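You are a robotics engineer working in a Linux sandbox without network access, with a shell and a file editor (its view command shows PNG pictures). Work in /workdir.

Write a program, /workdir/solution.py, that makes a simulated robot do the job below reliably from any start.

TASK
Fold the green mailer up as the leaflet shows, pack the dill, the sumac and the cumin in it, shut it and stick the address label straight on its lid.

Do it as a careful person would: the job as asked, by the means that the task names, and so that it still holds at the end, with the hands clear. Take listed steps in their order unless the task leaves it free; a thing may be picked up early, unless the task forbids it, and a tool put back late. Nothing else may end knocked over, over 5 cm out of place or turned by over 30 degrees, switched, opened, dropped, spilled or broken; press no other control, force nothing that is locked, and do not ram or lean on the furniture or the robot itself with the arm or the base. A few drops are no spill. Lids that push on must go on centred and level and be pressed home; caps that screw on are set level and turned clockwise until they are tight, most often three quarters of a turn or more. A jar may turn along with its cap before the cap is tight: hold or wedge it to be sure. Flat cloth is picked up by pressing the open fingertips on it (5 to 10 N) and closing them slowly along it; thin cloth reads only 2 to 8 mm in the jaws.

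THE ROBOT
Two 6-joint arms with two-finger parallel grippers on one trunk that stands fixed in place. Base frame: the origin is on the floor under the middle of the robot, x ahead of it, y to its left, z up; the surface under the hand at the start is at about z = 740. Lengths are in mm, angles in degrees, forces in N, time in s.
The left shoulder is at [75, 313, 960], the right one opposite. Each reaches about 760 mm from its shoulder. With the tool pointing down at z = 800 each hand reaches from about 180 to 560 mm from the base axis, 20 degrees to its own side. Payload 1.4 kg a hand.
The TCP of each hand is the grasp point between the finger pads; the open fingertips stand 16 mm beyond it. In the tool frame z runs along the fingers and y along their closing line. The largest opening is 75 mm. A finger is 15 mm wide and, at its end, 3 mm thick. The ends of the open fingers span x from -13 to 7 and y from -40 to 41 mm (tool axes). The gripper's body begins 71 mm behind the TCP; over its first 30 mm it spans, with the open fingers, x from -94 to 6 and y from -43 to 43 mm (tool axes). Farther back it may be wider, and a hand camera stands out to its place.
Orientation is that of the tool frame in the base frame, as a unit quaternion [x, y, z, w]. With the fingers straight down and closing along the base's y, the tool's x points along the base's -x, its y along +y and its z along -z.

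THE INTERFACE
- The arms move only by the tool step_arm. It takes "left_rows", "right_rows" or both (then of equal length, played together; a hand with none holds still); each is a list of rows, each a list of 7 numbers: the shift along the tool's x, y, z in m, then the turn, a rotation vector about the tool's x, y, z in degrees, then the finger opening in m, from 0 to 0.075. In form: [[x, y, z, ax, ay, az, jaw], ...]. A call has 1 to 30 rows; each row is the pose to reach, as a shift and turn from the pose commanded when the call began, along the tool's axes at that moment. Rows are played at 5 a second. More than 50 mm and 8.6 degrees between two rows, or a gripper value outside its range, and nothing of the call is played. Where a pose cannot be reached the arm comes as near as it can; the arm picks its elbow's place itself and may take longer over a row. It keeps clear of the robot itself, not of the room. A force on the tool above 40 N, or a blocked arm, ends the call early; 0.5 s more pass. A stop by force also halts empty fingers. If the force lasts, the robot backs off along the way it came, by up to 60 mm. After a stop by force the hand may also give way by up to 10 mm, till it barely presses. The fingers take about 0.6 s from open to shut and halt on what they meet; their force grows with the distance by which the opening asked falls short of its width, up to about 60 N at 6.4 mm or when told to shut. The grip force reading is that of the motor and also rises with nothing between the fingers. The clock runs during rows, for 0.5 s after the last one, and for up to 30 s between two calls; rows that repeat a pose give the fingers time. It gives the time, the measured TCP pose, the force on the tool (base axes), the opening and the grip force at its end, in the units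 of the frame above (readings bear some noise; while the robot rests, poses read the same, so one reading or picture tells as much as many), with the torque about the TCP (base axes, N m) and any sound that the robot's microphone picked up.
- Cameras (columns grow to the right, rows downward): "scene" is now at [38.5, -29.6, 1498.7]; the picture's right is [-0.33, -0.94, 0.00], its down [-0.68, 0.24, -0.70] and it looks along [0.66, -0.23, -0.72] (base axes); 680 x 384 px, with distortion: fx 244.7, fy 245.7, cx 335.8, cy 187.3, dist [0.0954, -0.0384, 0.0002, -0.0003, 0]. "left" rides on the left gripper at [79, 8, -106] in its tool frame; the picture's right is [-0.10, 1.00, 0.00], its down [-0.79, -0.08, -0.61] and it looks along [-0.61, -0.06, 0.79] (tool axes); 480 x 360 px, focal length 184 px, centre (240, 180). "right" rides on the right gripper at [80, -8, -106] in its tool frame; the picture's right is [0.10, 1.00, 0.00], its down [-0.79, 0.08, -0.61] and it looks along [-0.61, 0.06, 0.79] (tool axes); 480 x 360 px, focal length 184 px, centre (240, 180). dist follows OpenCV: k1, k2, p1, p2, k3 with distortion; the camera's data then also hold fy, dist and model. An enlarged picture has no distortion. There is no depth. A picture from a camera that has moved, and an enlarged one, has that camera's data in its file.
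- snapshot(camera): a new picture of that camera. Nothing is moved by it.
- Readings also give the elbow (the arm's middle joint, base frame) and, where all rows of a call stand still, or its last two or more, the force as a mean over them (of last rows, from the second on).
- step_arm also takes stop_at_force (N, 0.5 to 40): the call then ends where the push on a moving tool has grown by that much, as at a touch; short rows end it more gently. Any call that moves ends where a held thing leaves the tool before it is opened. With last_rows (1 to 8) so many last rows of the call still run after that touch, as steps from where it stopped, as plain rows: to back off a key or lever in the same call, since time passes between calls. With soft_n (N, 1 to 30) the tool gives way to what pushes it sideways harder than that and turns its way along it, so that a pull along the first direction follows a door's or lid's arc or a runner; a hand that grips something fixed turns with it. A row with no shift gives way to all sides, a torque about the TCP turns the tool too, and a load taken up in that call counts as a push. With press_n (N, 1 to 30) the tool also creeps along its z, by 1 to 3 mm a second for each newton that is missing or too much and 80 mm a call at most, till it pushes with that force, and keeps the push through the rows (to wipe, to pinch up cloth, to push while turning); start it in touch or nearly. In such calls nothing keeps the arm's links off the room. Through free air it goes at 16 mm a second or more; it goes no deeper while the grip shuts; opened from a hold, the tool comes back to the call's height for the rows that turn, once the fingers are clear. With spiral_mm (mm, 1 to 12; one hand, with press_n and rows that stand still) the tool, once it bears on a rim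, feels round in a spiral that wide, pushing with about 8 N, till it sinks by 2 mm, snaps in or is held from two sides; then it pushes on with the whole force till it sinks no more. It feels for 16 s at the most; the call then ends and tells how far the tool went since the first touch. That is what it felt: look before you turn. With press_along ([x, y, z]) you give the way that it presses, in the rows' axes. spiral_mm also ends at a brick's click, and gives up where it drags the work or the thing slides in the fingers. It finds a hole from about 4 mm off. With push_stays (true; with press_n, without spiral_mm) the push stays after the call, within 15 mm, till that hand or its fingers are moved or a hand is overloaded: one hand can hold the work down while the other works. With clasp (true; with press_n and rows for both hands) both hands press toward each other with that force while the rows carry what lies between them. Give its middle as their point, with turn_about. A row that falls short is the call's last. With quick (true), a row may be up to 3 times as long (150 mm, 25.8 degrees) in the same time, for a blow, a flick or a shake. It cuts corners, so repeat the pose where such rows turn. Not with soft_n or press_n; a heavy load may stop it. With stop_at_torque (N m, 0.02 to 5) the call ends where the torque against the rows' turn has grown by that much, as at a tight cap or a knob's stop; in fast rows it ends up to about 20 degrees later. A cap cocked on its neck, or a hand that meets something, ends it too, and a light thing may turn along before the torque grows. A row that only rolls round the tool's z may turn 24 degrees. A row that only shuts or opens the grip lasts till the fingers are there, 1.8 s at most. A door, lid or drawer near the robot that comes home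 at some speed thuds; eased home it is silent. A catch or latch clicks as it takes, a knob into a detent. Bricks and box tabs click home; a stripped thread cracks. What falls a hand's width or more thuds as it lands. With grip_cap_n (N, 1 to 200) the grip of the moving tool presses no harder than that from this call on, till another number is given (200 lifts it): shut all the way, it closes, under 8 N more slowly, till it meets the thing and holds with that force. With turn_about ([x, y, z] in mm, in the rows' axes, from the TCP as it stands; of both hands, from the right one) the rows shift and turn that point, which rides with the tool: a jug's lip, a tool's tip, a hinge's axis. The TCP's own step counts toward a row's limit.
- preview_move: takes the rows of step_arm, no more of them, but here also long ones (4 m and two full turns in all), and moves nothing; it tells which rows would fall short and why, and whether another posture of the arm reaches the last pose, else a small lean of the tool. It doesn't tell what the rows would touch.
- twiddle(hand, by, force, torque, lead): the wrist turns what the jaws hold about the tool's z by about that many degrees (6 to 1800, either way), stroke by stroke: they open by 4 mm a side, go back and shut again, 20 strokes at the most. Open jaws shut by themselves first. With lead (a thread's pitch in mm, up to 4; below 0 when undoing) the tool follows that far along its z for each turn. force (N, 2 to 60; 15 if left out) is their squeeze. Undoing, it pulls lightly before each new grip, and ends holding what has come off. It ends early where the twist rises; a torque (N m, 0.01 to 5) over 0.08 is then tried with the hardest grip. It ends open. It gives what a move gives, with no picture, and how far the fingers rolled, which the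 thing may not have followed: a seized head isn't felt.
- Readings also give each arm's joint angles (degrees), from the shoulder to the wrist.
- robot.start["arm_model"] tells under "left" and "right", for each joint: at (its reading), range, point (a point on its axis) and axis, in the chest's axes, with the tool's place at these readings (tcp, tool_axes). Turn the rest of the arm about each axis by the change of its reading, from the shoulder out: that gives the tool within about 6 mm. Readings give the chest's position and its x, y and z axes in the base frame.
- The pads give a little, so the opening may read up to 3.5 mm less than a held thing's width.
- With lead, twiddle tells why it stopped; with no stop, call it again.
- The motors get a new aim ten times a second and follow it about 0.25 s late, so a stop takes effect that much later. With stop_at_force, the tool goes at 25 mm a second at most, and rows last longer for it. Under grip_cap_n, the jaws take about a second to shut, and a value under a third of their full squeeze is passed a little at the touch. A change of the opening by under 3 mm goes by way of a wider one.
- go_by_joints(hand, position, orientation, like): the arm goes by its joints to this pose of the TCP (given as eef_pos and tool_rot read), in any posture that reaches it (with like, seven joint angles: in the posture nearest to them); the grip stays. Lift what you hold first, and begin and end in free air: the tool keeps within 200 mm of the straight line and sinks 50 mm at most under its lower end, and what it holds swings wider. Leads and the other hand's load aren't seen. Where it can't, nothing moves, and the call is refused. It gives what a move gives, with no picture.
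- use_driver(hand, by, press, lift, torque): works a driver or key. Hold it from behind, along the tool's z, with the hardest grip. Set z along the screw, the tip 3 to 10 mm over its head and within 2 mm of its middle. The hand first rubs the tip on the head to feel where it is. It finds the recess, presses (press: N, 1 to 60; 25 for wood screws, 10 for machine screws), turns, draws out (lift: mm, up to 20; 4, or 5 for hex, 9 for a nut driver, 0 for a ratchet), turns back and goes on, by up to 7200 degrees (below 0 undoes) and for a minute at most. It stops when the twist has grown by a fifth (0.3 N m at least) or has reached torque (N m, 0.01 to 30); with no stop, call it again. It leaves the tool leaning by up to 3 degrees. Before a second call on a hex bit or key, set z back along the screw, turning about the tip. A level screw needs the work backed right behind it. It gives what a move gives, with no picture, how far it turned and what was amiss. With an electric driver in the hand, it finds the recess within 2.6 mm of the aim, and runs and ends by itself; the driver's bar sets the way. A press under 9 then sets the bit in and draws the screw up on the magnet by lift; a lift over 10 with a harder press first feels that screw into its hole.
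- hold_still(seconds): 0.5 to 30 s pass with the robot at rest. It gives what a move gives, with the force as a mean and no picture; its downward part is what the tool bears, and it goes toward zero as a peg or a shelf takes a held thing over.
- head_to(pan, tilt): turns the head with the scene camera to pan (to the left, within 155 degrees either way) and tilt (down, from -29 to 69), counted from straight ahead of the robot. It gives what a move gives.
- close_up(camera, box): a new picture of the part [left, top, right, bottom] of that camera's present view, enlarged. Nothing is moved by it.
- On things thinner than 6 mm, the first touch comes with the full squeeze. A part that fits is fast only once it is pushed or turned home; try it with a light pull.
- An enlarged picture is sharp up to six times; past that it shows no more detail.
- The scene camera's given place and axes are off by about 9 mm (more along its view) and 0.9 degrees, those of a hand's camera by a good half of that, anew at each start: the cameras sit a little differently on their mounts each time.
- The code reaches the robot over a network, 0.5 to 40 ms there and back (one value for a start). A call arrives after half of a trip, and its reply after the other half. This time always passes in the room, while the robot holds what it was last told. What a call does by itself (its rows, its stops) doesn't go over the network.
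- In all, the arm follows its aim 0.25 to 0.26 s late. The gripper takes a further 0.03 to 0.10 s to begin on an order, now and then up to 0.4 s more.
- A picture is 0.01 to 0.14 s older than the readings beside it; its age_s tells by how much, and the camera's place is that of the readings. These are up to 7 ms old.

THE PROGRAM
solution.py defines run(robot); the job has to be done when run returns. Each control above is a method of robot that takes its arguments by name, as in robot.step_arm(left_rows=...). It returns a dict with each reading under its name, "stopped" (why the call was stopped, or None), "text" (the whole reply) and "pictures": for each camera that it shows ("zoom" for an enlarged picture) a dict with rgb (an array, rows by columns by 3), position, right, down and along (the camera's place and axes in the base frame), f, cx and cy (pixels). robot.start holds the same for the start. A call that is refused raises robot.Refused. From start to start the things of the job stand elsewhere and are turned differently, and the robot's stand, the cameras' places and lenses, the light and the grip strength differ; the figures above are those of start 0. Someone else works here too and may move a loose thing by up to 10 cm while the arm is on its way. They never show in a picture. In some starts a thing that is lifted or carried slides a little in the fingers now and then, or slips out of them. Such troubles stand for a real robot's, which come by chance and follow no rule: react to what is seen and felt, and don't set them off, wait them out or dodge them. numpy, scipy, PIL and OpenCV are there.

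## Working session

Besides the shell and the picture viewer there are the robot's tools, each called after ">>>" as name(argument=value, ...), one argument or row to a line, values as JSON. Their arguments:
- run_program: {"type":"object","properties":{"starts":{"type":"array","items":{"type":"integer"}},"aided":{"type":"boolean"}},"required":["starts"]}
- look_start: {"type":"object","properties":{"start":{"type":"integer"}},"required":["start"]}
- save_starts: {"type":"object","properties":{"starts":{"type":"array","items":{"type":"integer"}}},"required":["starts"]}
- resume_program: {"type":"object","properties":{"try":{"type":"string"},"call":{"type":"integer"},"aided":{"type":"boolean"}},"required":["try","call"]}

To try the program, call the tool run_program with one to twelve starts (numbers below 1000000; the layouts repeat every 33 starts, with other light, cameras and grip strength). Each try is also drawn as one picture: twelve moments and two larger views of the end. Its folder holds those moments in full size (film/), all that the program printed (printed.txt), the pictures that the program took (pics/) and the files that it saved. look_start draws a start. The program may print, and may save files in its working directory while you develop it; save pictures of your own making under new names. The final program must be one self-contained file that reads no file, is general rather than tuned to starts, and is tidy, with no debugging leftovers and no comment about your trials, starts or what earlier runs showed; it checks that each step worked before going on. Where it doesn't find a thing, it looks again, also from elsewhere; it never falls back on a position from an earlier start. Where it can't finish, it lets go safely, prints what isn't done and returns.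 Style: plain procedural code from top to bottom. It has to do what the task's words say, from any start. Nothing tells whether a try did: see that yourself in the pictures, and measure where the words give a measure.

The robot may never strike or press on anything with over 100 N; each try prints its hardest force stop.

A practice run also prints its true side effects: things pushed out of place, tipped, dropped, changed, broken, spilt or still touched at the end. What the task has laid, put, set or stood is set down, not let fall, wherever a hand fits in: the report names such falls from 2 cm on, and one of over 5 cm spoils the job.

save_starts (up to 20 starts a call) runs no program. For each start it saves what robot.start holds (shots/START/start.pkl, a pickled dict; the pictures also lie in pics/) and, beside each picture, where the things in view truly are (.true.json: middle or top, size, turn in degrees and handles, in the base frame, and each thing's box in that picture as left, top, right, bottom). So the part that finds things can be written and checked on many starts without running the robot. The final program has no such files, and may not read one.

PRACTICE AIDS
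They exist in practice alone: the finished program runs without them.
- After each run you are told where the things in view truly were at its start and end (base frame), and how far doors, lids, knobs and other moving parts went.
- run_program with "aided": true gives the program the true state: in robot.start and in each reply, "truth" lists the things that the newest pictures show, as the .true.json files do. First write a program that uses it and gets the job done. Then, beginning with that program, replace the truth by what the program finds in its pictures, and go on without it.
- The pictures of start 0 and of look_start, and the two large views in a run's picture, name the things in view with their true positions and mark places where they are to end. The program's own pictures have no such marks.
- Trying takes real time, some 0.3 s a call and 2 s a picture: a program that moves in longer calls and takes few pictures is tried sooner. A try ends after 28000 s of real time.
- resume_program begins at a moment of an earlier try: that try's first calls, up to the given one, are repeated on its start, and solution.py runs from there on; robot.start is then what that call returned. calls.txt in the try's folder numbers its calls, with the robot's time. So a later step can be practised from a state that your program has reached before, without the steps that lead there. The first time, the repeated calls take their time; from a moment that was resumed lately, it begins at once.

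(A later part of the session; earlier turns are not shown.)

View /tmp/a.png

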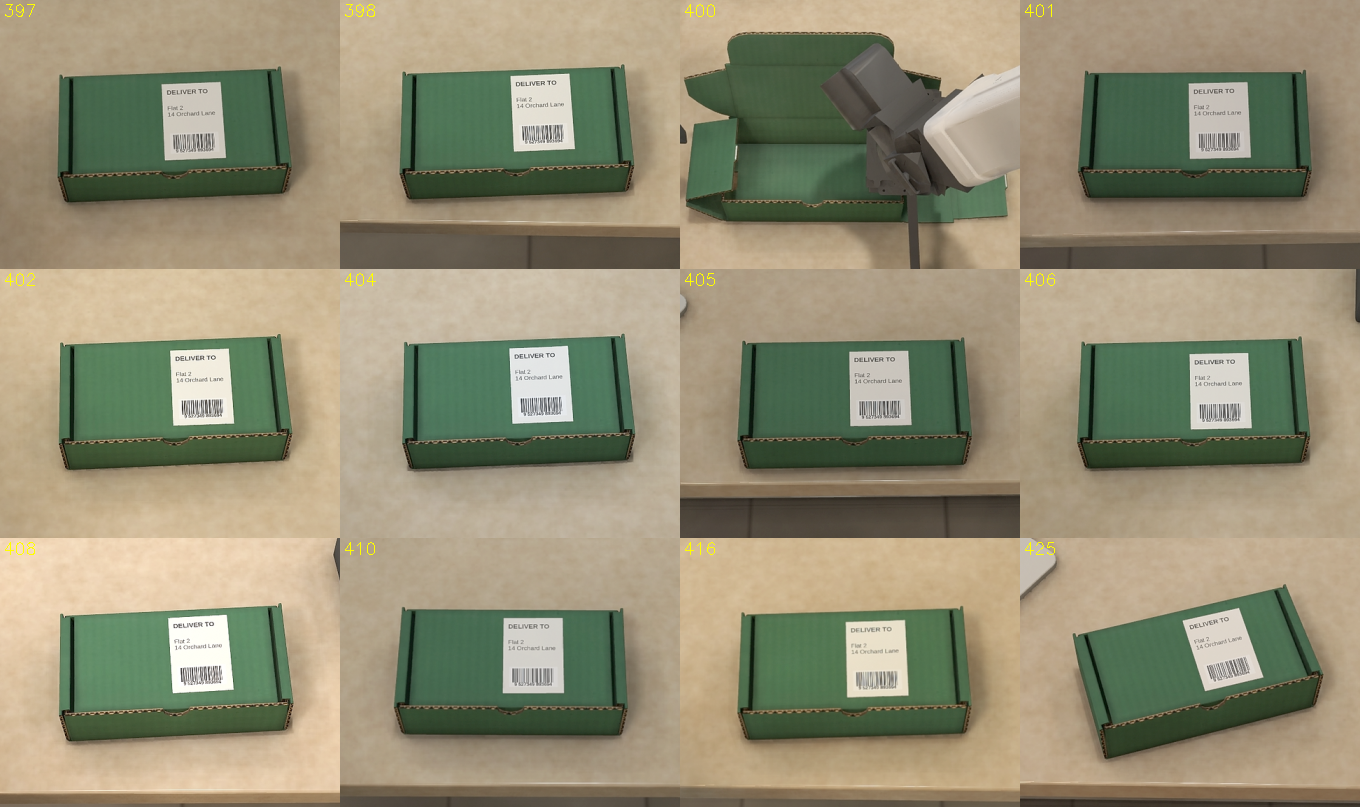

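View /tmp/b.png

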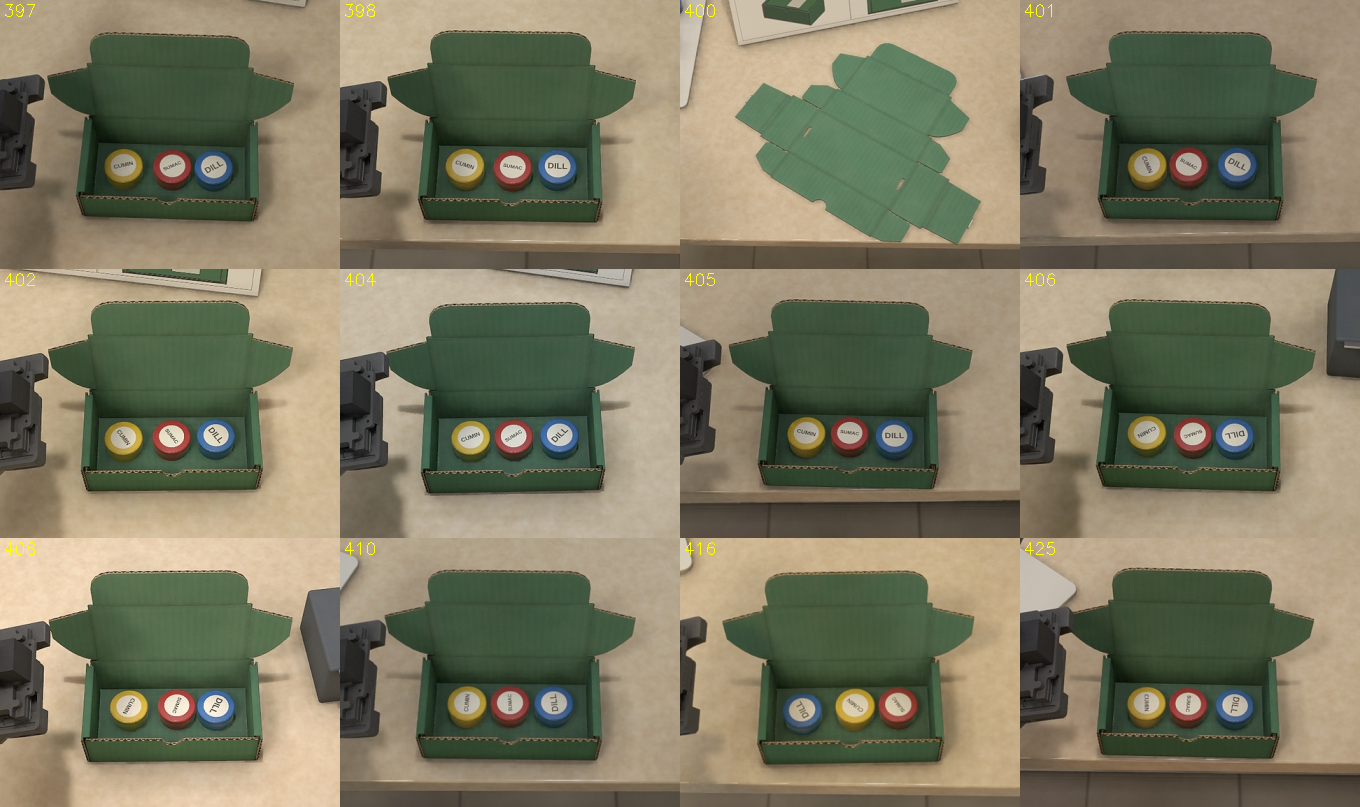

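```bash
cd /workdir && cat dev/mont.py dev/pic.py; d=runs/080_start400/pics; python3 dev/mont.py /tmp/a.png 4 0.55 $d/256_zoom.png $d/258_zoom.png $d/261_zoom.png $d/263_zoom.png $d/266_zoom.png $d/275_zoom.png $d/279_zoom.png $d/294_zoom.png $d/295_zoom.png $d/298_zoom.png $d/303_zoom.png $d/305_zoom.png $d/308_zoom.png $d/317_zoom.png $d/321_zoom.png $d/328_zoom.png $d/348_zoom.png $d/370_zoom.png $d/392_zoom.png $d/399_zoom.png; python3 dev/mont.py /tmp/b.png 4 0.55 $d/401_zoom.png $d/408_zoom.png $d/411_zoom.png $d/424_zoom.png $d/433_zoom.png $d/435_zoom.png $d/440_zoom.png $d/443_zoom.png $d/446_zoom.png $d/454_zoom.png $d/458_zoom.png $d/480_zoom.png $d/505_zoom.png $d/526_zoom.png; python3 dev/margin.py 080
```

```text
import sys,cv2,numpy as np
# usage: mont.py out cols scale files...
out,cols,sc=sys.argv[1],int(sys.argv[2]),float(sys.argv[3]); fs=sys.argv[4:]
ims=[]
for f in fs:
    im=cv2.imread(f); 
    im=cv2.resize(im,(int(680*sc),int(680*sc*im.shape[0]/im.shape[1])),interpolation=cv2.INTER_AREA if sc<1 else cv2.INTER_CUBIC)
    cv2.putText(im,f.split('/')[-1][:-4],(3,14),0,0.5,(0,255,255),1); ims.append(im)
rows=[]
for i in range(0,len(ims),cols):
    r=ims[i:i+cols]; H=max(x.shape[0] for x in r)
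    r=[np.pad(x,((0,H-x.shape[0]),(0,0),(0,0))) for x in r]
    r+= [np.zeros_like(r[0])]*(cols-len(r)); rows.append(np.hstack(r))
cv2.imwrite(out,np.vstack(rows))
"""pic.py RUN START cols scale call... : montage (/tmp/a.png) of the first zoom at or after each call"""
import sys,glob,os,subprocess
d='/workdir/runs/%s_start%s/'%(sys.argv[1],sys.argv[2])
calls=[int(l.split()[0]) for l in open(d+'calls.txt') if 'close_up' in l]
pics=sorted(glob.glob(d+'pics/*_zoom.png'),key=lambda f:int(os.path.basename(f).split('_')[0]))
if len(calls)!=len(pics): print('mismatch',len(calls),len(pics))
k0=len(calls)-len(pics)
fs=[pics[next(i for i,c in enumerate(calls) if c>=int(a))-k0] for a in sys.argv[5:]]
print([os.path.basename(f) for f in fs])
subprocess.run(['python3','/workdir/dev/mont.py','/tmp/a.png',sys.argv[3],sys.argv[4]]+fs)
080_start397 back 10.8 front 9.5 skew 0.4
080_start398 back 5.5 front 14.8 skew 0.9
080_start401 back 10.0 front 8.8 skew 1.1
080_start402 back 10.5 front 9.8 skew -0.6
080_start404 back 7.8 front 11.8 skew 0.6
080_start405 back 10.2 front 9.0 skew 0.0
080_start406 back 13.0 front 7.2 skew -0.1
080_start408 back 7.0 front 13.0 skew 0.9
080_start410 back 8.2 front 11.5 skew 0.9
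080_start416 back 10.2 front 9.2 skew 0.7
080_start425 back 10.5 front 9.2 skew -1.3
[ 9.43181818 10.34090909] [2.00025825 2.07055309]
```

View /tmp/a.png

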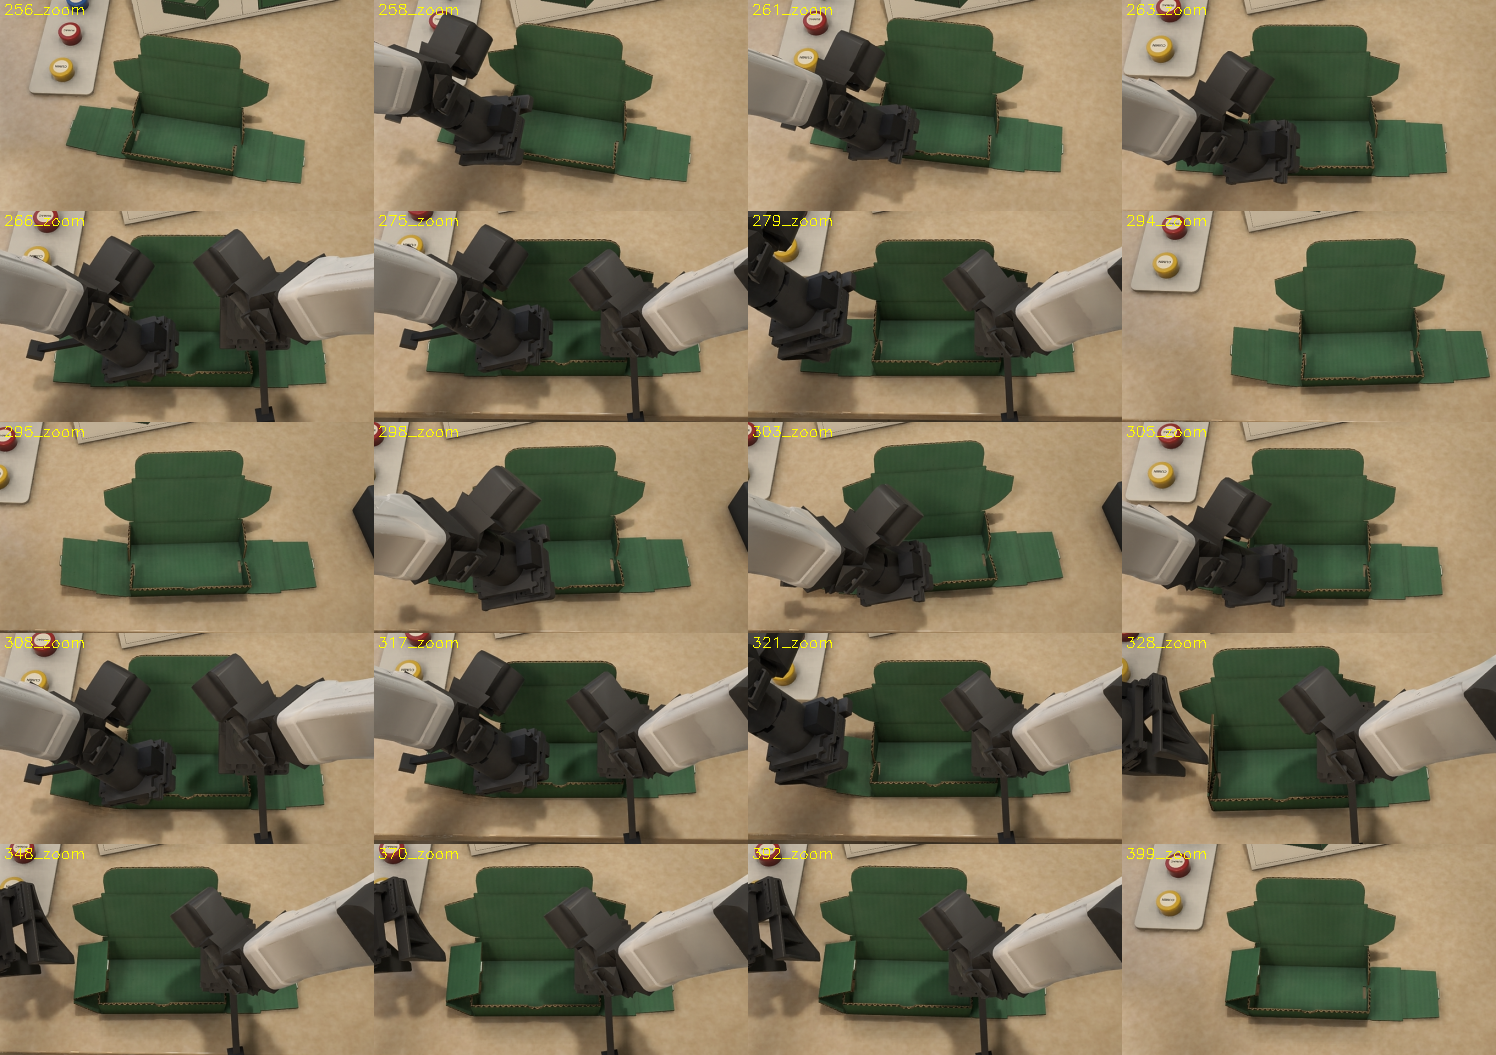

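View /tmp/b.png

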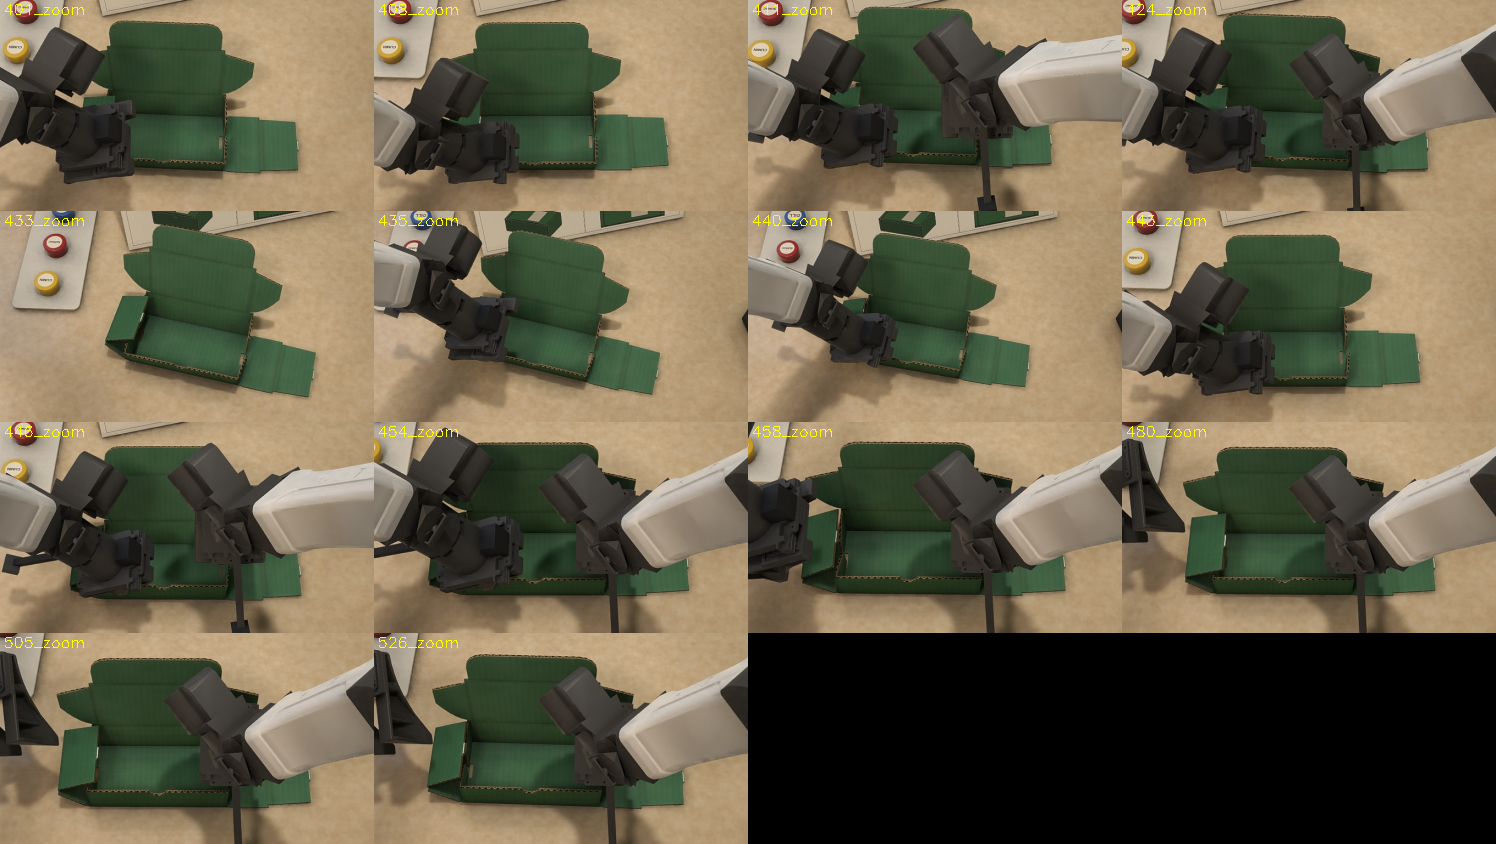

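```bash
cd /workdir && cat src/aids.py | head -150; cat dev/build.py; d=runs/080_start400/pics; python3 dev/mont.py /tmp/a.png 3 0.75 $d/225_zoom.png $d/237_zoom.png $d/241_zoom.png $d/248_zoom.png $d/279_zoom.png $d/328_zoom.png $d/348_zoom.png $d/392_zoom.png $d/526_zoom.png
```

```text
# ---------------------------------------------------------------- practice aids (not in the final program)
import pickle, base64, zlib, builtins, time as _time
np.set_printoptions(precision=1, suppress=True, linewidth=220)
DEV = dict(calls=0, truth={}, t0=_time.process_time())


def wrap(a):
    return (a + 180) % 360 - 180


def force(hand):
    return np.array(S["reply"][hand + "_wrist_force"], float)


def log(*a):
    with open('log.txt', 'a') as f:
        builtins.print(*[round(float(x), 1) if isinstance(x, (float, np.floating)) else x for x in a], file=f)


class Counted:
    def __init__(self, robot):
        self.r = robot; self.start = robot.start; self.Refused = robot.Refused
        self.keep(robot.start)

    def keep(self, reply):
        t = reply.get('truth')
        if t:
            t = t['things'] if isinstance(t, dict) else t
            DEV['fresh'] = {x['name'] for x in t}
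            DEV['truth'].update({x['name']: x for x in t})

    def __getattr__(self, name):
        def call(**k):
            try:
                reply = getattr(self.r, name)(**k)
            except self.Refused as e:
                log('REFUSED', name, str(e)[:200]); raise
            DEV['calls'] += 1
            self.keep(reply)
            for line in reply.get('text', '').split('\n'):
                if name in ('step_arm', 'hold_still') and line and not line.startswith(('clock', 'left_', 'right_', 'chest', 'head', 'left joints', 'right joints', 'stops so far', 'truth')):
                    log('  #%d TEXT' % DEV['calls'], line[:200])
            return reply
        return call


def note_miss(hand, tip, q, miss):
    if miss > 12 or miss > 1.5 and DEV.get('lastmiss') != DEV['calls']:
        DEV['lastmiss'] = DEV['calls']
        log('UNREACH', hand, to_box(tip), q, miss)


def note_reply(reply):
    if reply['stopped']:
        log('  #%d STOPPED' % DEV['calls'], reply['stopped'])


def short(name):
    n = name.replace('green mailer ', '')
    return {'lid': 'lid', 'tuck flap': 'tuck', 'left lid wing': 'lwg', 'right lid wing': 'rwg'}.get(n) or ''.join(w[0] for w in n.split())


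def true_angles():
    return {short(k): v['now'] for k, v in DEV['truth'].items() if 'now' in v}


def true_box():
    m = DEV['truth'].get('green mailer')
    return m and np.array([*m['centre'][:2], m['yaw']])


def fmt(v, d=0):
    return '[' + ' '.join('%g' % (round(float(x), d) + 0) for x in v) + ']'


def angs(tag=''):
    m = DEV['truth'].get('green mailer')
    if not m or 'dev_frame' not in S:
        return
    off = true_place() - S['box']; last = DEV.setdefault('last', {}); out = []
    for k, v in true_angles().items():
        if abs(v - last.get(k, 0)) > 1.4:
            last[k] = v; out.append('%s=%.0f' % (k, v))
    off = np.r_[turn(0, 0, -S['box'][2])[:2, :2] @ off[:2], off[2]]
    if np.abs(true_place() - last.get('box', 0)).max() > 2.5:
        last['box'] = true_place(); out.append('box' + fmt(true_place()))
    if np.abs(off).max() > 1.6: out.append('off' + fmt(off))
    if m['tilt'] > 1 or m['centre'][2] > 742.5: out.append('z%g tilt%g' % (m['centre'][2] - 741, m['tilt']))
    if out: log('    ', tag, *out)


def rq(tag, *hands):
    B = frame(S['box'])[1]; out = []
    for h in hands:
        tip, R = where(h); aim = S['aim'][h]; rot = B.T @ turn_of(R @ aim[1].T)
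        out += [h[0].upper() + fmt(to_box(tip)), 'e' + fmt(B.T @ (tip - aim[0])), 'F' + fmt(B.T @ force(h))]
        if np.abs(rot).max() > 2: out.append('r' + fmt(rot))
        if opening(h) > 0.5: out.append('op%.1f g%.0f' % (opening(h), S['reply'][h + '_grip_force']))
    log('#%d t%.0f' % (DEV['calls'], S['reply']['clock']), tag, *out)
    angs()


def see(*names):
    """Small zooms that make the truth of these panels fresh."""
    if 'dev_frame' not in S:
        return
    mid = {'front': (0, -72), 'back': (0, 72), 'lid': (0, 143), 'tuck': (0, 210), 'front ear': (108, -72), 'back ear': (108, 72), 'wing': (100, 145), 'outer': (120, 0), 'top': (149, 0), 'inner': (178, 0)}
    for n in names:
        x, y = mid[n.replace('left ', '').replace('right ', '')]
        scene_zoom(to_world(on(S['fold'], n, [-x if 'left' in n else x, y, 0])), 65)
    angs()


def peek(P=(0, 20, 40), radius=110):
    scene_zoom(to_world(P), radius); angs()


def lpeek(place=None):
    scene_zoom(to_world([19, 0, 70]) if place is None else to_world([0, 0, 90], place), 70); log_label()


def mark(name):
    state = {k: v for k, v in S.items() if k != 'robot'}
    if 'wide' in state: state['wide'] = dict(state['wide'], rgb=np.zeros_like(state['wide']['rgb']))
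    state['reply'] = {k: v for k, v in state['reply'].items() if k not in ('pictures', 'truth', 'text')}
    pickle.dump((DEV['calls'], base64.b64encode(zlib.compress(pickle.dumps((state, DEV['truth'])))).decode()), open('mark_%s.pkl' % name, 'wb'))
    log('=== MARK', name, DEV['calls'], 't%.0f' % S['reply']['clock'])


def dev_run(robot, names, resume=None):
    global wake_up
    if resume:
        DEV['calls'] = resume[0]
        state, DEV['truth'] = pickle.loads(zlib.decompress(base64.b64decode(resume[1])))
        DEV['fresh'] = set()
        wake_up = lambda robot: S.update(state, robot=robot)
    table = {s[0].__name__: s for s in STEPS}
    STEPS[:] = [table.get(n) or (globals()[n], 1, (), n) for n in names]
    try:
        _run(Counted(robot))
    except Exception:
        import traceback; log(traceback.format_exc()[-900:])


def note_trouble(step, trouble):
    log('TROUBLE #%d' % DEV['calls'], step.__name__, trouble)
    if not isinstance(trouble, Trouble):
        import traceback; log(traceback.format_exc()[-600:])
"""build.py stage1,stage2,... [run folder prefix:mark]  -> solution.py (dev build)"""
import sys,glob,pickle,py_compile,os
os.chdir('/workdir')
src=''.join(open(f).read() for f in sorted(glob.glob('src/p[0-8]*.py')))+open('src/aids.py').read()
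if os.path.exists('src/x.py'): src+='\n\n'+open('src/x.py').read()
res=None
if len(sys.argv)>2:
    d,m=sys.argv[2].split(':'); d=sorted(glob.glob('runs/%s*'%d))[-1]; res=pickle.load(open('%s/mark_%s.pkl'%(d,m),'rb'))
    import base64,zlib,numpy as np
    unpack=lambda r:pickle.loads(zlib.decompress(base64.b64decode(r[1])))
    state,truth=unpack(res)
    if 'dev_frame' not in state:
        t=np.array(pickle.load(open('dev/layouts.pkl','rb'))[int(d.split('start')[1])%33]['place'],float)
        state['dev_frame']=(t,unpack(pickle.load(open(d+'/mark_survey.pkl','rb')))[0]['box'])
    res=(int(sys.argv[3]) if len(sys.argv)>3 else res[0],base64.b64encode(zlib.compress(pickle.dumps((state,truth)))).decode())
    print('resume try',d.split('/')[1],'call',res[0])
st=sys.argv[1]
if '..' in st or st=='all':
    ns={}; exec(src,ns); names=[f[0].__name__ for f in ns['STEPS']]
    out=[]
    for s in st.split(','):
        if s=='all': out+=names
        elif '..' in s:
            a,b=s.split('..'); out+=names[names.index(a) if a else 0:names.index(b)+1 if b else None]
        else: out.append(s)
    st=','.join(out)
src+='\n\n_run = run\n\n\ndef run(robot):\n    dev_run(robot, %r, %r)\n'%(st.split(','),res)
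open('solution.py','w').write(src); py_compile.compile('solution.py'); os.system('date')
```

```bash
cd /workdir && cat src/p1_arm.py
```

```text
"""Folds the green mailer, packs the three tins, shuts it and labels it.

Lengths are in mm, angles in degrees, forces in N. The box frame has its origin under the middle of
the mailer's base, X along the front wall to the robot's right, Y toward the lid and Z up.
"""
import re
from contextlib import suppress

import cv2
import numpy as np
from scipy.optimize import least_squares
from scipy.spatial.transform import Rotation

LEFT, RIGHT = HANDS = ("left", "right")
SIDE = {LEFT: -1, RIGHT: 1}
TABLE = 740.0
UP = np.array([0.0, 0.0, 1.0])
JOINTS = [0, 1, 3, 4, 5, 6]
TIP = 16.0
PLATFORM = np.array([160.0, 880.0])  # front and top of what the arms stand on
GIVE = np.array([0.16, 0.16, 0.16, 4.7, 4.7, 4.7])  # degrees a joint yields for each N m
STICK = np.array([0.1, 0.25, 0.14, 1.3, 0.6, 0.5])  # degrees a moving joint trails by friction
USUAL = np.r_[np.zeros(18), 0.4, 0, 0]  # an arm's calibration before it is measured
S = {}  # what is known of the robot and the things


class Trouble(Exception):
    """A step of the job did not work."""


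# ---------------------------------------------------------------- geometry

def other(hand):
    return LEFT if hand == RIGHT else RIGHT


def sin(a):
    return np.sin(np.radians(a))


def cos(a):
    return np.cos(np.radians(a))


def unit(v):
    return np.asarray(v, float) / np.linalg.norm(v)


def cross(a, b):
    return np.array([a[1] * b[2] - a[2] * b[1], a[2] * b[0] - a[0] * b[2], a[0] * b[1] - a[1] * b[0]])


def turn(x, y, z):
    """The rotation matrix of a rotation vector."""
    return cv2.Rodrigues(np.radians([x, y, z]))[0]


def turn_of(R):
    return np.degrees(Rotation.from_matrix(R).as_rotvec())


def frame(place):
    """Origin and axes of a thing that lies on the table at (x, y, yaw)."""
    return np.array([place[0], place[1], TABLE]), turn(0, 0, place[2])


def to_world(P, place=None):
    o, R = frame(S["box"] if place is None else place)
    return o + np.asarray(P, float) @ R.T


def to_box(P, place=None):
    o, R = frame(S["box"] if place is None else place)
    return (np.asarray(P, float) - o) @ R


# ---------------------------------------------------------------- the arms

def ask(tool, **arguments):
    """Calls the robot, and counts the clicks that it hears."""
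    reply = getattr(S["robot"], tool)(**arguments)
    S["clicks"] += reply.get("text", "").count("click")
    return reply


def arm_model(start, hand):
    m = start["arm_model"][hand]
    C, o = np.array(start["chest axes"], float).T, np.array(start["chest position"], float)
    axes = Rotation.from_matrix(C @ np.array(m["tool_axes"]).T).as_matrix()
    return dict(at=np.array(m["at"])[JOINTS], range=np.array(m["range"])[JOINTS],
                point=np.array(m["point"])[JOINTS] @ C.T + o,
                axis=np.array([unit(a) for a in np.array(m["axis"])[JOINTS]]) @ C.T,
                tcp=C @ np.array(m["tcp"]) + o, axes=axes)


def chain(hand, q):
    """TCP, tool axes, joint points and joint axes as the motors tell them."""
    m = S["model"][hand]
    R, t, points, axes = np.eye(3), np.zeros(3), [], []
    for p, a, angle in zip(m["point"], m["axis"], q - m["at"]):
        points.append(R @ p + t)
        axes.append(R @ a)
        Q = turn(*(a * angle))
        t, R = t + R @ (p - Q @ p), R @ Q
    return R @ m["tcp"] + t, R @ m["axes"], np.array(points), np.array(axes)


def true_chain(hand, q, cal=None):
    """The same, corrected for joint offsets, sag and the place of the arm's foot."""
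    cal = S["cal"][hand] if cal is None else cal
    p, R, points, axes = chain(hand, q)
    masses = np.array([(points[2] + points[3]) / 2, (points[3] + points[4]) / 2, points[5], p + R @ [-38, 0, -95]])
    weights = np.array([0.98, 0.47, 0.4, 0.7]) * 9.81e-3
    q = q + cal[:6]
    for k, usual in enumerate((4.8, 0.3, 0.0)):
        lever = weights[k:] @ (masses[k:] - points[k + 2])
        q[k + 2] += cal[18 + k] * (lever[0] * axes[k + 2][1] - lever[1] * axes[k + 2][0] - usual)
    p, R, points, axes = chain(hand, q)
    G, foot = turn(*cal[9:12]), points[0]
    return foot + G @ (p - foot) + cal[6:9], G @ R, (points - foot) @ G.T + foot + cal[6:9], axes @ G.T


def solve(hand, tip, R, q):
    """Joint angles that bring the point between the fingertips to tip, and what is left of the error."""
    low, high = S["model"][hand]["range"].T + [[2], [-2]]
    low[2] = 15
    best, miss = q, np.inf
    for _ in range(50):
        p, Q, points, axes = true_chain(hand, q)
        p = p + TIP * Q[:, 2]
        error = np.r_[tip - p, 150 * np.radians(turn_of(R @ Q.T))]
        if np.linalg.norm(error) < miss:
            best, miss = q, np.linalg.norm(error)
        if miss < 0.1:
            break
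        J = np.vstack([np.cross(axes, p - points).T, 150 * axes.T])
        d = np.degrees(np.linalg.solve(J.T @ J + 25 * np.eye(6), J.T @ error))
        q = np.clip(q + d * min(1, 15 / (np.abs(d).max() + 1e-9)), low, high)
    return best, miss


def reach(hand, aim):
    """Joint angles for an aim, or None if the arm can't get there clear of the robot's own platform."""
    d = aim[0] - S["model"][hand]["point"][0]
    for roll in (0, -80, 80):
        q, miss = solve(hand, aim[0], aim[1], np.array([np.degrees(np.arctan2(d[1], d[0])), 40, 90, 45, 90, roll]))
        p, R, points, axes = true_chain(hand, q)
        motor = points[4] + 80 * axes[4] * np.sign((points[5] - points[4]) @ axes[4])
        parts = np.vstack([points[3:], motor, p + R @ [88, 0, -118]])
        if miss < 1 and (np.linalg.norm(np.maximum(parts[:, ::2] - PLATFORM, 0), axis=1) > [62, 62, 62, 42, 36]).all():
            return q
    return None


def joints(hand):
    return np.array(S["reply"][hand + "_joint angles"], float)[JOINTS]


def reading(hand):
    reply = S["reply"]
    return np.array(reply[hand + "_eef_pos"], float), Rotation.from_quat(reply[hand + "_tool_rot"]).as_matrix()


def where(hand):
    """The point between the fingertips and the tool axes, as they truly are."""
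    q = joints(hand)
    p, R = true_chain(hand, q)[:2]
    return p + TIP * R[:, 2] + reading(hand)[0] - chain(hand, q)[0], R


def opening(hand):
    return S["reply"][hand + "_opening"]


def take_over(hand, jaw):
    """Goes on from the measured pose, as the robot does after a stop."""
    S["sent"][hand] = reading(hand)
    S["aim"][hand] = (*where(hand), jaw, np.zeros(3))
    S["q"][hand] = joints(hand)
    S["lead"][hand] = np.zeros(6)
    S["bias"][hand] = np.zeros(3)


def grip_axes(camera, lean_x=0, lean_y=0):
    """Tool axes in the box frame: the camera's side lies at that azimuth, the hand's top leans toward X and Y."""
    x = np.array([cos(camera), sin(camera), 0])
    return turn(-lean_y, lean_x, 0) @ np.column_stack([x, cross(-UP, x), -UP])


def pose(P, Q, jaw, push=(0, 0, 0), place=None):
    """An aim for a hand, given in the box frame: fingertips at P, axes Q, and the force it is to exert."""
    o, R = frame(S["box"] if place is None else place)
    return o + R @ np.asarray(P, float), R @ Q, jaw, R @ np.asarray(push, float)


def shifted_aim(aim, shift):
    """An aim shifted along the box axes."""
    return (aim[0] + frame(S["box"])[1] @ np.asarray(shift, float), *aim[1:])


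def changed(hand, shift=(0, 0, 0), jaw=None, push=None):
    """The hand's present aim, shifted or with another opening or push."""
    tip, R, old_jaw, old_push = shifted_aim(S["aim"][hand], shift)
    return tip, R, old_jaw if jaw is None else jaw, old_push if push is None else frame(S["box"])[1] @ np.asarray(push, float)


def raised(aim, height):
    return (aim[0] + height * UP, *aim[1:])


def between(a, b, t):
    R = a[1] @ turn(*(turn_of(a[1].T @ b[1]) * t))
    return a[0] + (b[0] - a[0]) * t, R, a[2] + (b[2] - a[2]) * t, a[3] + (b[3] - a[3]) * t


def rows_needed(a, b, step):
    angle = np.linalg.norm(turn_of(a[1].T @ b[1]))
    return int(np.ceil(max(0.5, np.linalg.norm(b[0] - a[0]) / step, angle / 6, np.linalg.norm(b[3] - a[3]) / 5)))


def command(hand, aim, slack=12):
    """The pose to send so that the soft, sticky arm comes to this aim."""
    tip, R, _, push = aim
    q, miss = solve(hand, tip + S["bias"][hand], R, S["q"][hand])
    note_miss(hand, tip, q, miss)
    if miss > slack:
        raise Trouble(f"a pose is out of the {hand} arm's reach")
    _, _, points, axes = true_chain(hand, q)
    S["lead"][hand] = np.clip(S["lead"][hand] + np.clip(2 * (q - S["q"][hand]), -1.2, 1.2), -STICK, STICK)
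    S["q"][hand] = q
    return chain(hand, q + S["lead"][hand] + GIVE * (np.cross(axes, tip - points) @ push) / 1000)[:2]


def send(plan, hands, options):
    """Sends the first rows of a plan in one call. Gives the rows that are left."""
    first, sent = plan[0], S["sent"]
    n = 1 + int(max(max(np.linalg.norm(first[hand][0] - sent[hand][0]) / 49,
                        np.linalg.norm(turn_of(sent[hand][1].T @ first[hand][1])) / 8.5) for hand in hands))
    plan = [{hand: between((*sent[hand], first[hand][2], 0), first[hand], (i + 1) / n) for hand in hands}
            for i in range(n)] + plan[1:]
    call = {}
    for hand in hands:
        p0, R0 = sent[hand]
        call[hand + "_rows"] = [[*(R0.T @ (p - p0) / 1000), *turn_of(R0.T @ R), float(np.clip(jaw, 0, 75)) / 1000]
                                for p, R, jaw, _ in (row[hand] for row in plan[:30])]
    holding = [hand for hand in HANDS if S["aim"][hand][2] == 0 and opening(hand) > 1.2]
    reply = S["reply"] = ask("step_arm", **call, **options)
    sent.update({hand: plan[:30][-1][hand][:2] for hand in hands})
    note_reply(reply)
    short = max(map(float, re.findall(r"short by ([\d.]+) mm", reply["text"])), default=0)
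    if reply["stopped"] or short:
        S["adrift"].update(hands)
    if not reply["stopped"] and short < 13:
        return plan[30:]
    slipped = re.search(r"row (\d+).*held thing left", reply["stopped"] or "")
    for hand in hands:
        sent[hand] = reading(hand)
    if slipped and not S["carrying"] and all(opening(hand) > 1.2 for hand in holding):
        return plan[int(slipped[1]):] or plan[-1:]
    for hand in hands:
        take_over(hand, plan[:30][-1][hand][2])
    raise Trouble(reply["stopped"] or "an arm fell short of its aim")


def move(step=35, slack=12, **options):
    """Takes the hands through lists of aims (left=, right=) together. No aim may be out of reach by more than slack."""
    paths = {hand: options.pop(hand) for hand in HANDS if hand in options}
    now, plan = {hand: S["aim"][hand] for hand in paths}, []
    last = {hand: (*S["sent"][hand], now[hand][2], 0) for hand in paths}
    for k in range(max(len(path) for path in paths.values())):
        goal = {hand: path[min(k, len(path) - 1)] for hand, path in paths.items()}
        n = max(rows_needed(now[hand], goal[hand], step) for hand in paths)
        for i in range(n):
            aims = {hand: between(now[hand], goal[hand], (i + 1) / n) for hand in paths}
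            row = {hand: (*command(hand, aim, slack), aim[2], 0) for hand, aim in aims.items()}
            parts = 1 + int(max(max(np.linalg.norm(row[hand][0] - last[hand][0]) / 49,
                                    np.linalg.norm(turn_of(last[hand][1].T @ row[hand][1])) / 8.5) for hand in paths))
            plan += [{hand: between(last[hand], row[hand], (j + 1) / parts) for hand in paths} for j in range(parts)]
            last = row
        now = goal
    for hand in paths:
        jaw = S["aim"][hand][2]
        for row in plan[:-1]:
            jaw = row[hand][2] if abs(row[hand][2] - jaw) > 3.1 else jaw
            row[hand] = (*row[hand][:2], jaw, 0)
    while plan:
        plan = send(plan, list(paths), options)
    S["aim"].update(now)


def trim(hand, within=1.2):
    """Corrects what a hand in free air is still off its aim."""
    for _ in range(3):
        error = S["aim"][hand][0] - where(hand)[0]
        if np.abs(error).max() < within:
            break
        S["bias"][hand] = np.clip(S["bias"][hand] + 0.8 * error, -12, 12)
        move(**{hand: [S["aim"][hand]]})


def settle(hand):
    """Sends the arm by its joints to its aim, so that the commanded pose is known exactly, as it isn't after a stop."""
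    p, R = command(hand, S["aim"][hand], 150)
    S["reply"] = ask("go_by_joints", hand=hand, position=p.tolist(), orientation=Rotation.from_matrix(R).as_quat().tolist(),
                     like=list(S["reply"][hand + "_joint angles"]))
    S["sent"][hand] = p, R
    S["adrift"].discard(hand)


def travel(slack=40, **paths):
    """A move through free air."""
    for hand in paths:
        S["bias"][hand] = np.zeros(3)
        if hand in S["adrift"] and S["aim"][hand][0][2] > TABLE + 80:
            with suppress(S["robot"].Refused):
                settle(hand)
    move(step=45, slack=slack, **paths)


def swing(hand, aim):
    """A wide move through free air, along a straight line in the joints' angles that doesn't dip."""
    start, goal, path = S["q"][hand], reach(hand, aim), []
    if goal is None:
        raise Trouble(f"a pose is out of the {hand} arm's reach")
    for t in np.linspace(0, 1, 9)[1:-1]:
        p, R = true_chain(hand, start + (goal - start) * t)[:2]
        tip, straight = p + TIP * R[:, 2], between(S["aim"][hand], aim, t)
        path.append((np.r_[tip[:2], max(tip[2], straight[0][2])], R, *straight[2:]))
    travel(slack=150, **{hand: path + [aim]})


def wait(seconds):
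    S["reply"] = ask("hold_still", seconds=seconds)
```

View /tmp/a.png

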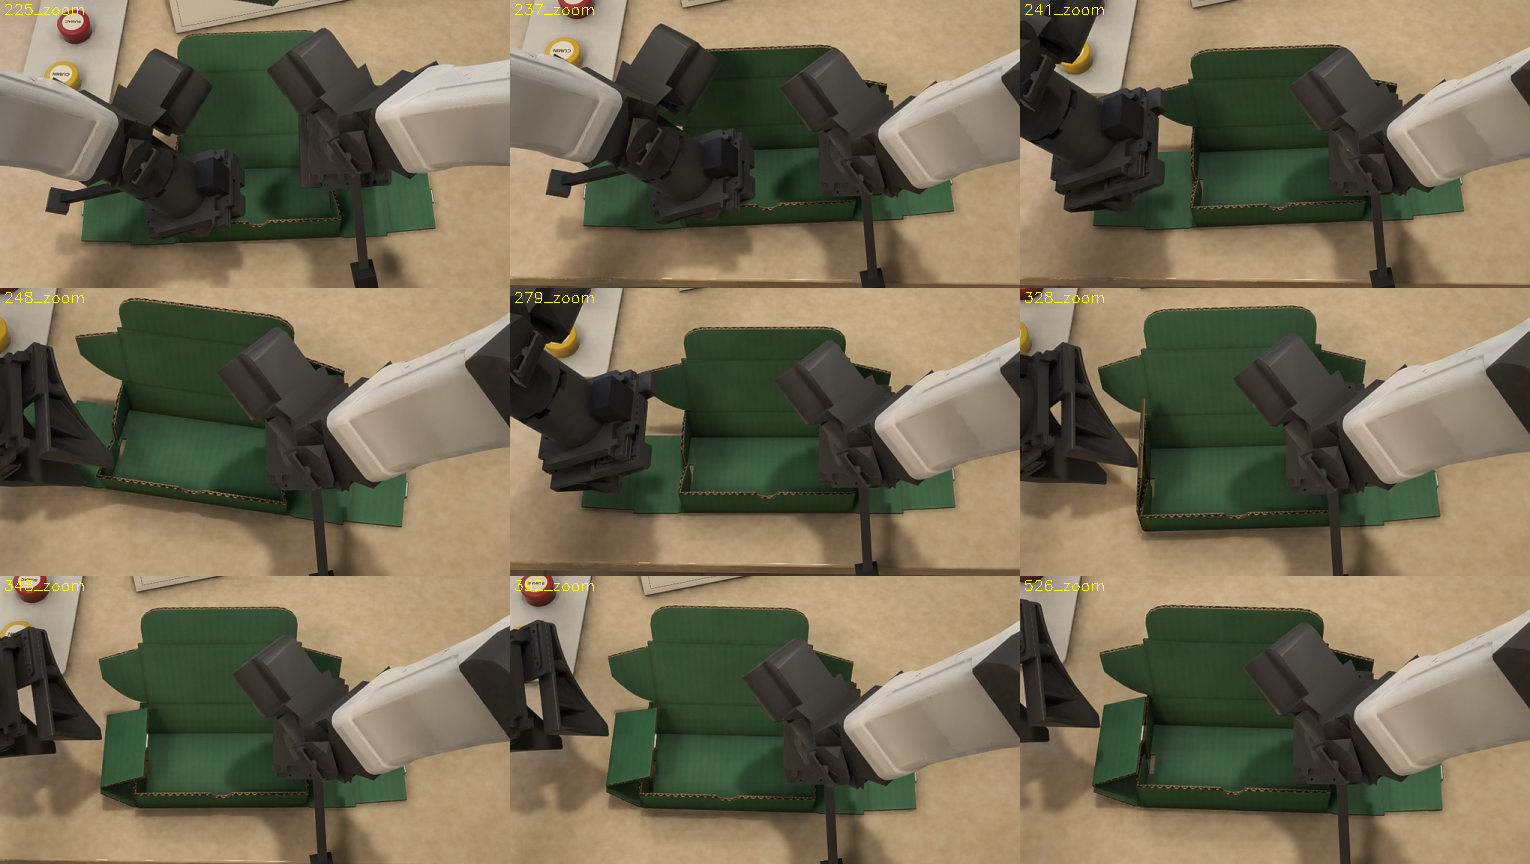

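```bash
cd /workdir && diff -r src backup/src079 && echo srcsame; ls src; python3 dev/build.py survey..left_side
```

```text
srcsame
aids.py
p1_arm.py
p2_see.py
p3_box.py
p3_things.py
p4_ready.py
p5_fold.py
p6_pack.py
p7_label.py
p8_run.py
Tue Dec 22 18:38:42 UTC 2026
```

>>> run_program(
  starts=[400,348],
  aided=true,
)

```text
start 400: the program ran to its end; ended at 394 s after 245 calls; force stops 0; side effects: parcel is still touched; parcel right front ear is still touched; parcel right back ear is still touched; picture: runs/081_start400/film.png
truly, at the start (base frame, mm): green mailer middle [406.0, -51.0, 741.0], turned -122.0 degrees; dill middle [711.0, 281.0, 759.0], turned 89.0 degrees; green mailer inside top [410.0, -53.0, 743.0], turned -122.0 degrees; sumac middle [626.0, 283.0, 759.0], turned 89.0 degrees; cumin middle [541.0, 285.0, 759.0], turned 89.0 degrees; address label middle [399.0, -415.0, 815.0], turned -78.0 degrees; green mailer right front ear middle [287.0, -106.0, 741.0], turned to -0.0 degrees (shut 90.0, open 0.0); green mailer right outer wall middle [342.0, -152.0, 741.0], turned to -0.0 degrees (shut 90.0, open 0.0); green mailer right wall top middle [327.0, -177.0, 741.0], turned to -0.0 degrees (shut 90.0, open 0.0); green mailer right inner wall middle [311.0, -202.0, 741.0], turned to 0.0 degrees (shut 90.0, open 0.0); green mailer right back ear middle [408.0, -182.0, 741.0], turned to 0.0 degrees (shut 90.0, open 0.0); green mailer front wall middle [345.0, -12.0, 741.0], turned to 0.0 degrees (shut 90.0, open 0.0); green mailer back wall middle [468.0, -89.0, 741.0], turned to -0.0 degrees (shut 90.0, open 0.0); green mailer right lid wing middle [475.0, -213.0, 741.0], turned to 0.0 degrees (shut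 90.0, open 0.0); green mailer lid middle [529.0, -127.0, 741.0], turned to -0.0 degrees (shut 90.0, open 0.0); green mailer left front ear middle [404.0, 80.0, 741.0], turned to -0.0 degrees (shut 90.0, open 0.0)
truly, at the end (base frame, mm): green mailer middle [379.0, 38.0, 742.0], turned -83.0 degrees; dill middle [711.0, 281.0, 759.0], turned 89.0 degrees; green mailer inside top [383.0, 39.0, 743.0], turned -83.0 degrees; sumac middle [626.0, 283.0, 759.0], turned 89.0 degrees; cumin middle [541.0, 285.0, 759.0], turned 89.0 degrees; address label middle [399.0, -415.0, 815.0], turned -78.0 degrees; green mailer right front ear middle [362.0, -54.0, 767.0], turned to 90.4 degrees (shut 90.0, open 0.0); green mailer right back ear middle [417.0, -47.0, 767.0], turned to 90.3 degrees (shut 90.0, open 0.0); green mailer right outer wall middle [393.0, -81.0, 742.0], turned to 0.5 degrees (shut 90.0, open 0.0); green mailer right wall top middle [396.0, -110.0, 742.0], turned to -0.6 degrees (shut 90.0, open 0.0); green mailer left wall top middle [368.0, 128.0, 796.0], turned to 81.2 degrees (shut 90.0, open 0.0); green mailer left lid wing middle [417.0, 144.0, 840.0], turned to 0.1 degrees (shut 90.0, open 0.0); green mailer right inner wall middle [400.0, -139.0, 742.0], turned to 0.6 degrees (shut 90.0, open 0.0); green mailer left front ear middle [341.0, 125.0, 768.0], turned to 89.4 degrees (shut 90.0, open 0.0); green mailer left outer wall middle [367.0, 131.0, 769.0], turned to 89.5 degrees (shut 90.0, open 0.0); green mailer right lid wing middle [441.0, -56.0, 839.0], turned to 0.1 degrees (shut 90.0, open 0.0)
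truly, parts that move: green mailer right front ear turns from 90 (shut) to 0 (open) degrees: -0 at the start, -2.7 to 168.2 on the way, 90.4 at the end; green mailer right outer wall turns from 90 (shut) to 0 (open) degrees: -0 at the start, -0.1 to 1.3 on the way, 0.5 at the end; green mailer right wall top turns from 90 (shut) to 0 (open) degrees: -0 at the start, -0.7 to 0.7 on the way, -0.6 at the end; green mailer right inner wall turns from 90 (shut) to 0 (open) degrees: 0 at the start, 0 to 0.7 on the way, 0.6 at the end; green mailer right back ear turns from 90 (shut) to 0 (open) degrees: 0 at the start, -4.1 to 159.4 on the way, 90.3 at the end; green mailer front wall turns from 90 (shut) to 0 (open) degrees: 0 at the start, -1.4 to 135.8 on the way, 88.5 at the end; green mailer back wall turns from 90 (shut) to 0 (open) degrees: -0 at the start, -0 to 87.2 on the way, 87.2 at the end; green mailer right lid wing turns from 90 (shut) to 0 (open) degrees: 0 at the start, 0 to 0.1 on the way, 0.1 at the end
The mailer is folded, packed, shut and labelled.

start 348: the program ran to its end; ended at 456 s after 282 calls; force stops 0; side effects: parcel is still touched; parcel right front ear is still touched; parcel right back ear is still touched; picture: runs/081_start348/film.png
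truly, at the start (base frame, mm): green mailer middle [470.0, -55.0, 741.0], turned -122.0 degrees; dill middle [479.0, 248.0, 759.0], turned 15.0 degrees; green mailer inside top [473.0, -57.0, 743.0], turned -122.0 degrees; sumac middle [457.0, 330.0, 759.0], turned 15.0 degrees; cumin middle [434.0, 412.0, 759.0], turned 15.0 degrees; address label middle [458.0, -417.0, 815.0], turned -54.0 degrees; label feeder middle [497.0, -389.0, 777.0], turned -54.0 degrees; white parcel board middle [457.0, 330.0, 744.0], turned 15.0 degrees; green mailer right inner wall middle [375.0, -206.0, 741.0], turned to 0.0 degrees (shut 90.0, open 0.0); green mailer right wall top middle [390.0, -182.0, 741.0], turned to -0.0 degrees (shut 90.0, open 0.0); green mailer right outer wall middle [406.0, -157.0, 741.0], turned to -0.0 degrees (shut 90.0, open 0.0); green mailer right back ear middle [472.0, -186.0, 741.0], turned to 0.0 degrees (shut 90.0, open 0.0); green mailer right front ear middle [351.0, -110.0, 741.0], turned to -0.0 degrees (shut 90.0, open 0.0); green mailer right lid wing middle [539.0, -217.0, 741.0], turned to 0.0 degrees (shut 90.0, open 0.0)
truly, at the end (base frame, mm): green mailer middle [392.0, -24.0, 742.0], turned -87.0 degrees; green mailer inside top [396.0, -24.0, 743.0], turned -87.0 degrees; address label middle [458.0, -417.0, 815.0], turned -54.0 degrees; green mailer right front ear middle [369.0, -115.0, 767.0], turned to 90.3 degrees (shut 90.0, open 0.0); green mailer right back ear middle [424.0, -112.0, 768.0], turned to 90.4 degrees (shut 90.0, open 0.0); green mailer right outer wall middle [398.0, -144.0, 742.0], turned to 0.8 degrees (shut 90.0, open 0.0); green mailer right wall top middle [399.0, -174.0, 742.0], turned to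 -0.6 degrees (shut 90.0, open 0.0); green mailer left wall top middle [387.0, 66.0, 795.0], turned to 94.8 degrees (shut 90.0, open 0.0); green mailer right inner wall middle [401.0, -203.0, 742.0], turned to 0.5 degrees (shut 90.0, open 0.0); green mailer left lid wing middle [438.0, 79.0, 840.0], turned to 0.1 degrees (shut 90.0, open 0.0); green mailer left front ear middle [360.0, 65.0, 767.0], turned to 89.3 degrees (shut 90.0, open 0.0); green mailer right lid wing middle [449.0, -122.0, 839.0], turned to 0.0 degrees (shut 90.0, open 0.0); green mailer left outer wall middle [387.0, 69.0, 769.0], turned to 89.5 degrees (shut 90.0, open 0.0); green mailer front wall middle [344.0, -26.0, 768.0], turned to 88.4 degrees (shut 90.0, open 0.0); green mailer left inner wall middle [387.0, 62.0, 769.0], turned to 84.4 degrees (shut 90.0, open 0.0); green mailer back wall middle [440.0, -21.0, 768.0], turned to 86.6 degrees (shut 90.0, open 0.0)
truly, parts that move: green mailer right inner wall turns from 90 (shut) to 0 (open) degrees: 0 at the start, 0 to 0.8 on the way, 0.5 at the end; green mailer right wall top turns from 90 (shut) to 0 (open) degrees: -0 at the start, -0.7 to 0.8 on the way, -0.6 at the end; green mailer right outer wall turns from 90 (shut) to 0 (open) degrees: -0 at the start, -0.1 to 2 on the way, 0.8 at the end; green mailer right back ear turns from 90 (shut) to 0 (open) degrees: 0 at the start, -4.3 to 155.9 on the way, 90.4 at the end; green mailer right front ear turns from 90 (shut) to 0 (open) degrees: -0 at the start, -2.8 to 166.7 on the way, 90.3 at the end; green mailer right lid wing turns from 90 (shut) to 0 (open) degrees: 0 at the start, 0 to 0 on the way, 0 at the end; green mailer front wall turns from 90 (shut) to 0 (open) degrees: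 0 at the start, 0 to 135.8 on the way, 88.4 at the end; green mailer left front ear turns from 90 (shut) to 0 (open) degrees: -0 at the start, -2.8 to 162.5 on the way, 89.3 at the end
Trouble in left_ears: the left back ear crease stands at only 18 degrees.
The mailer is folded, packed, shut and labelled.
```

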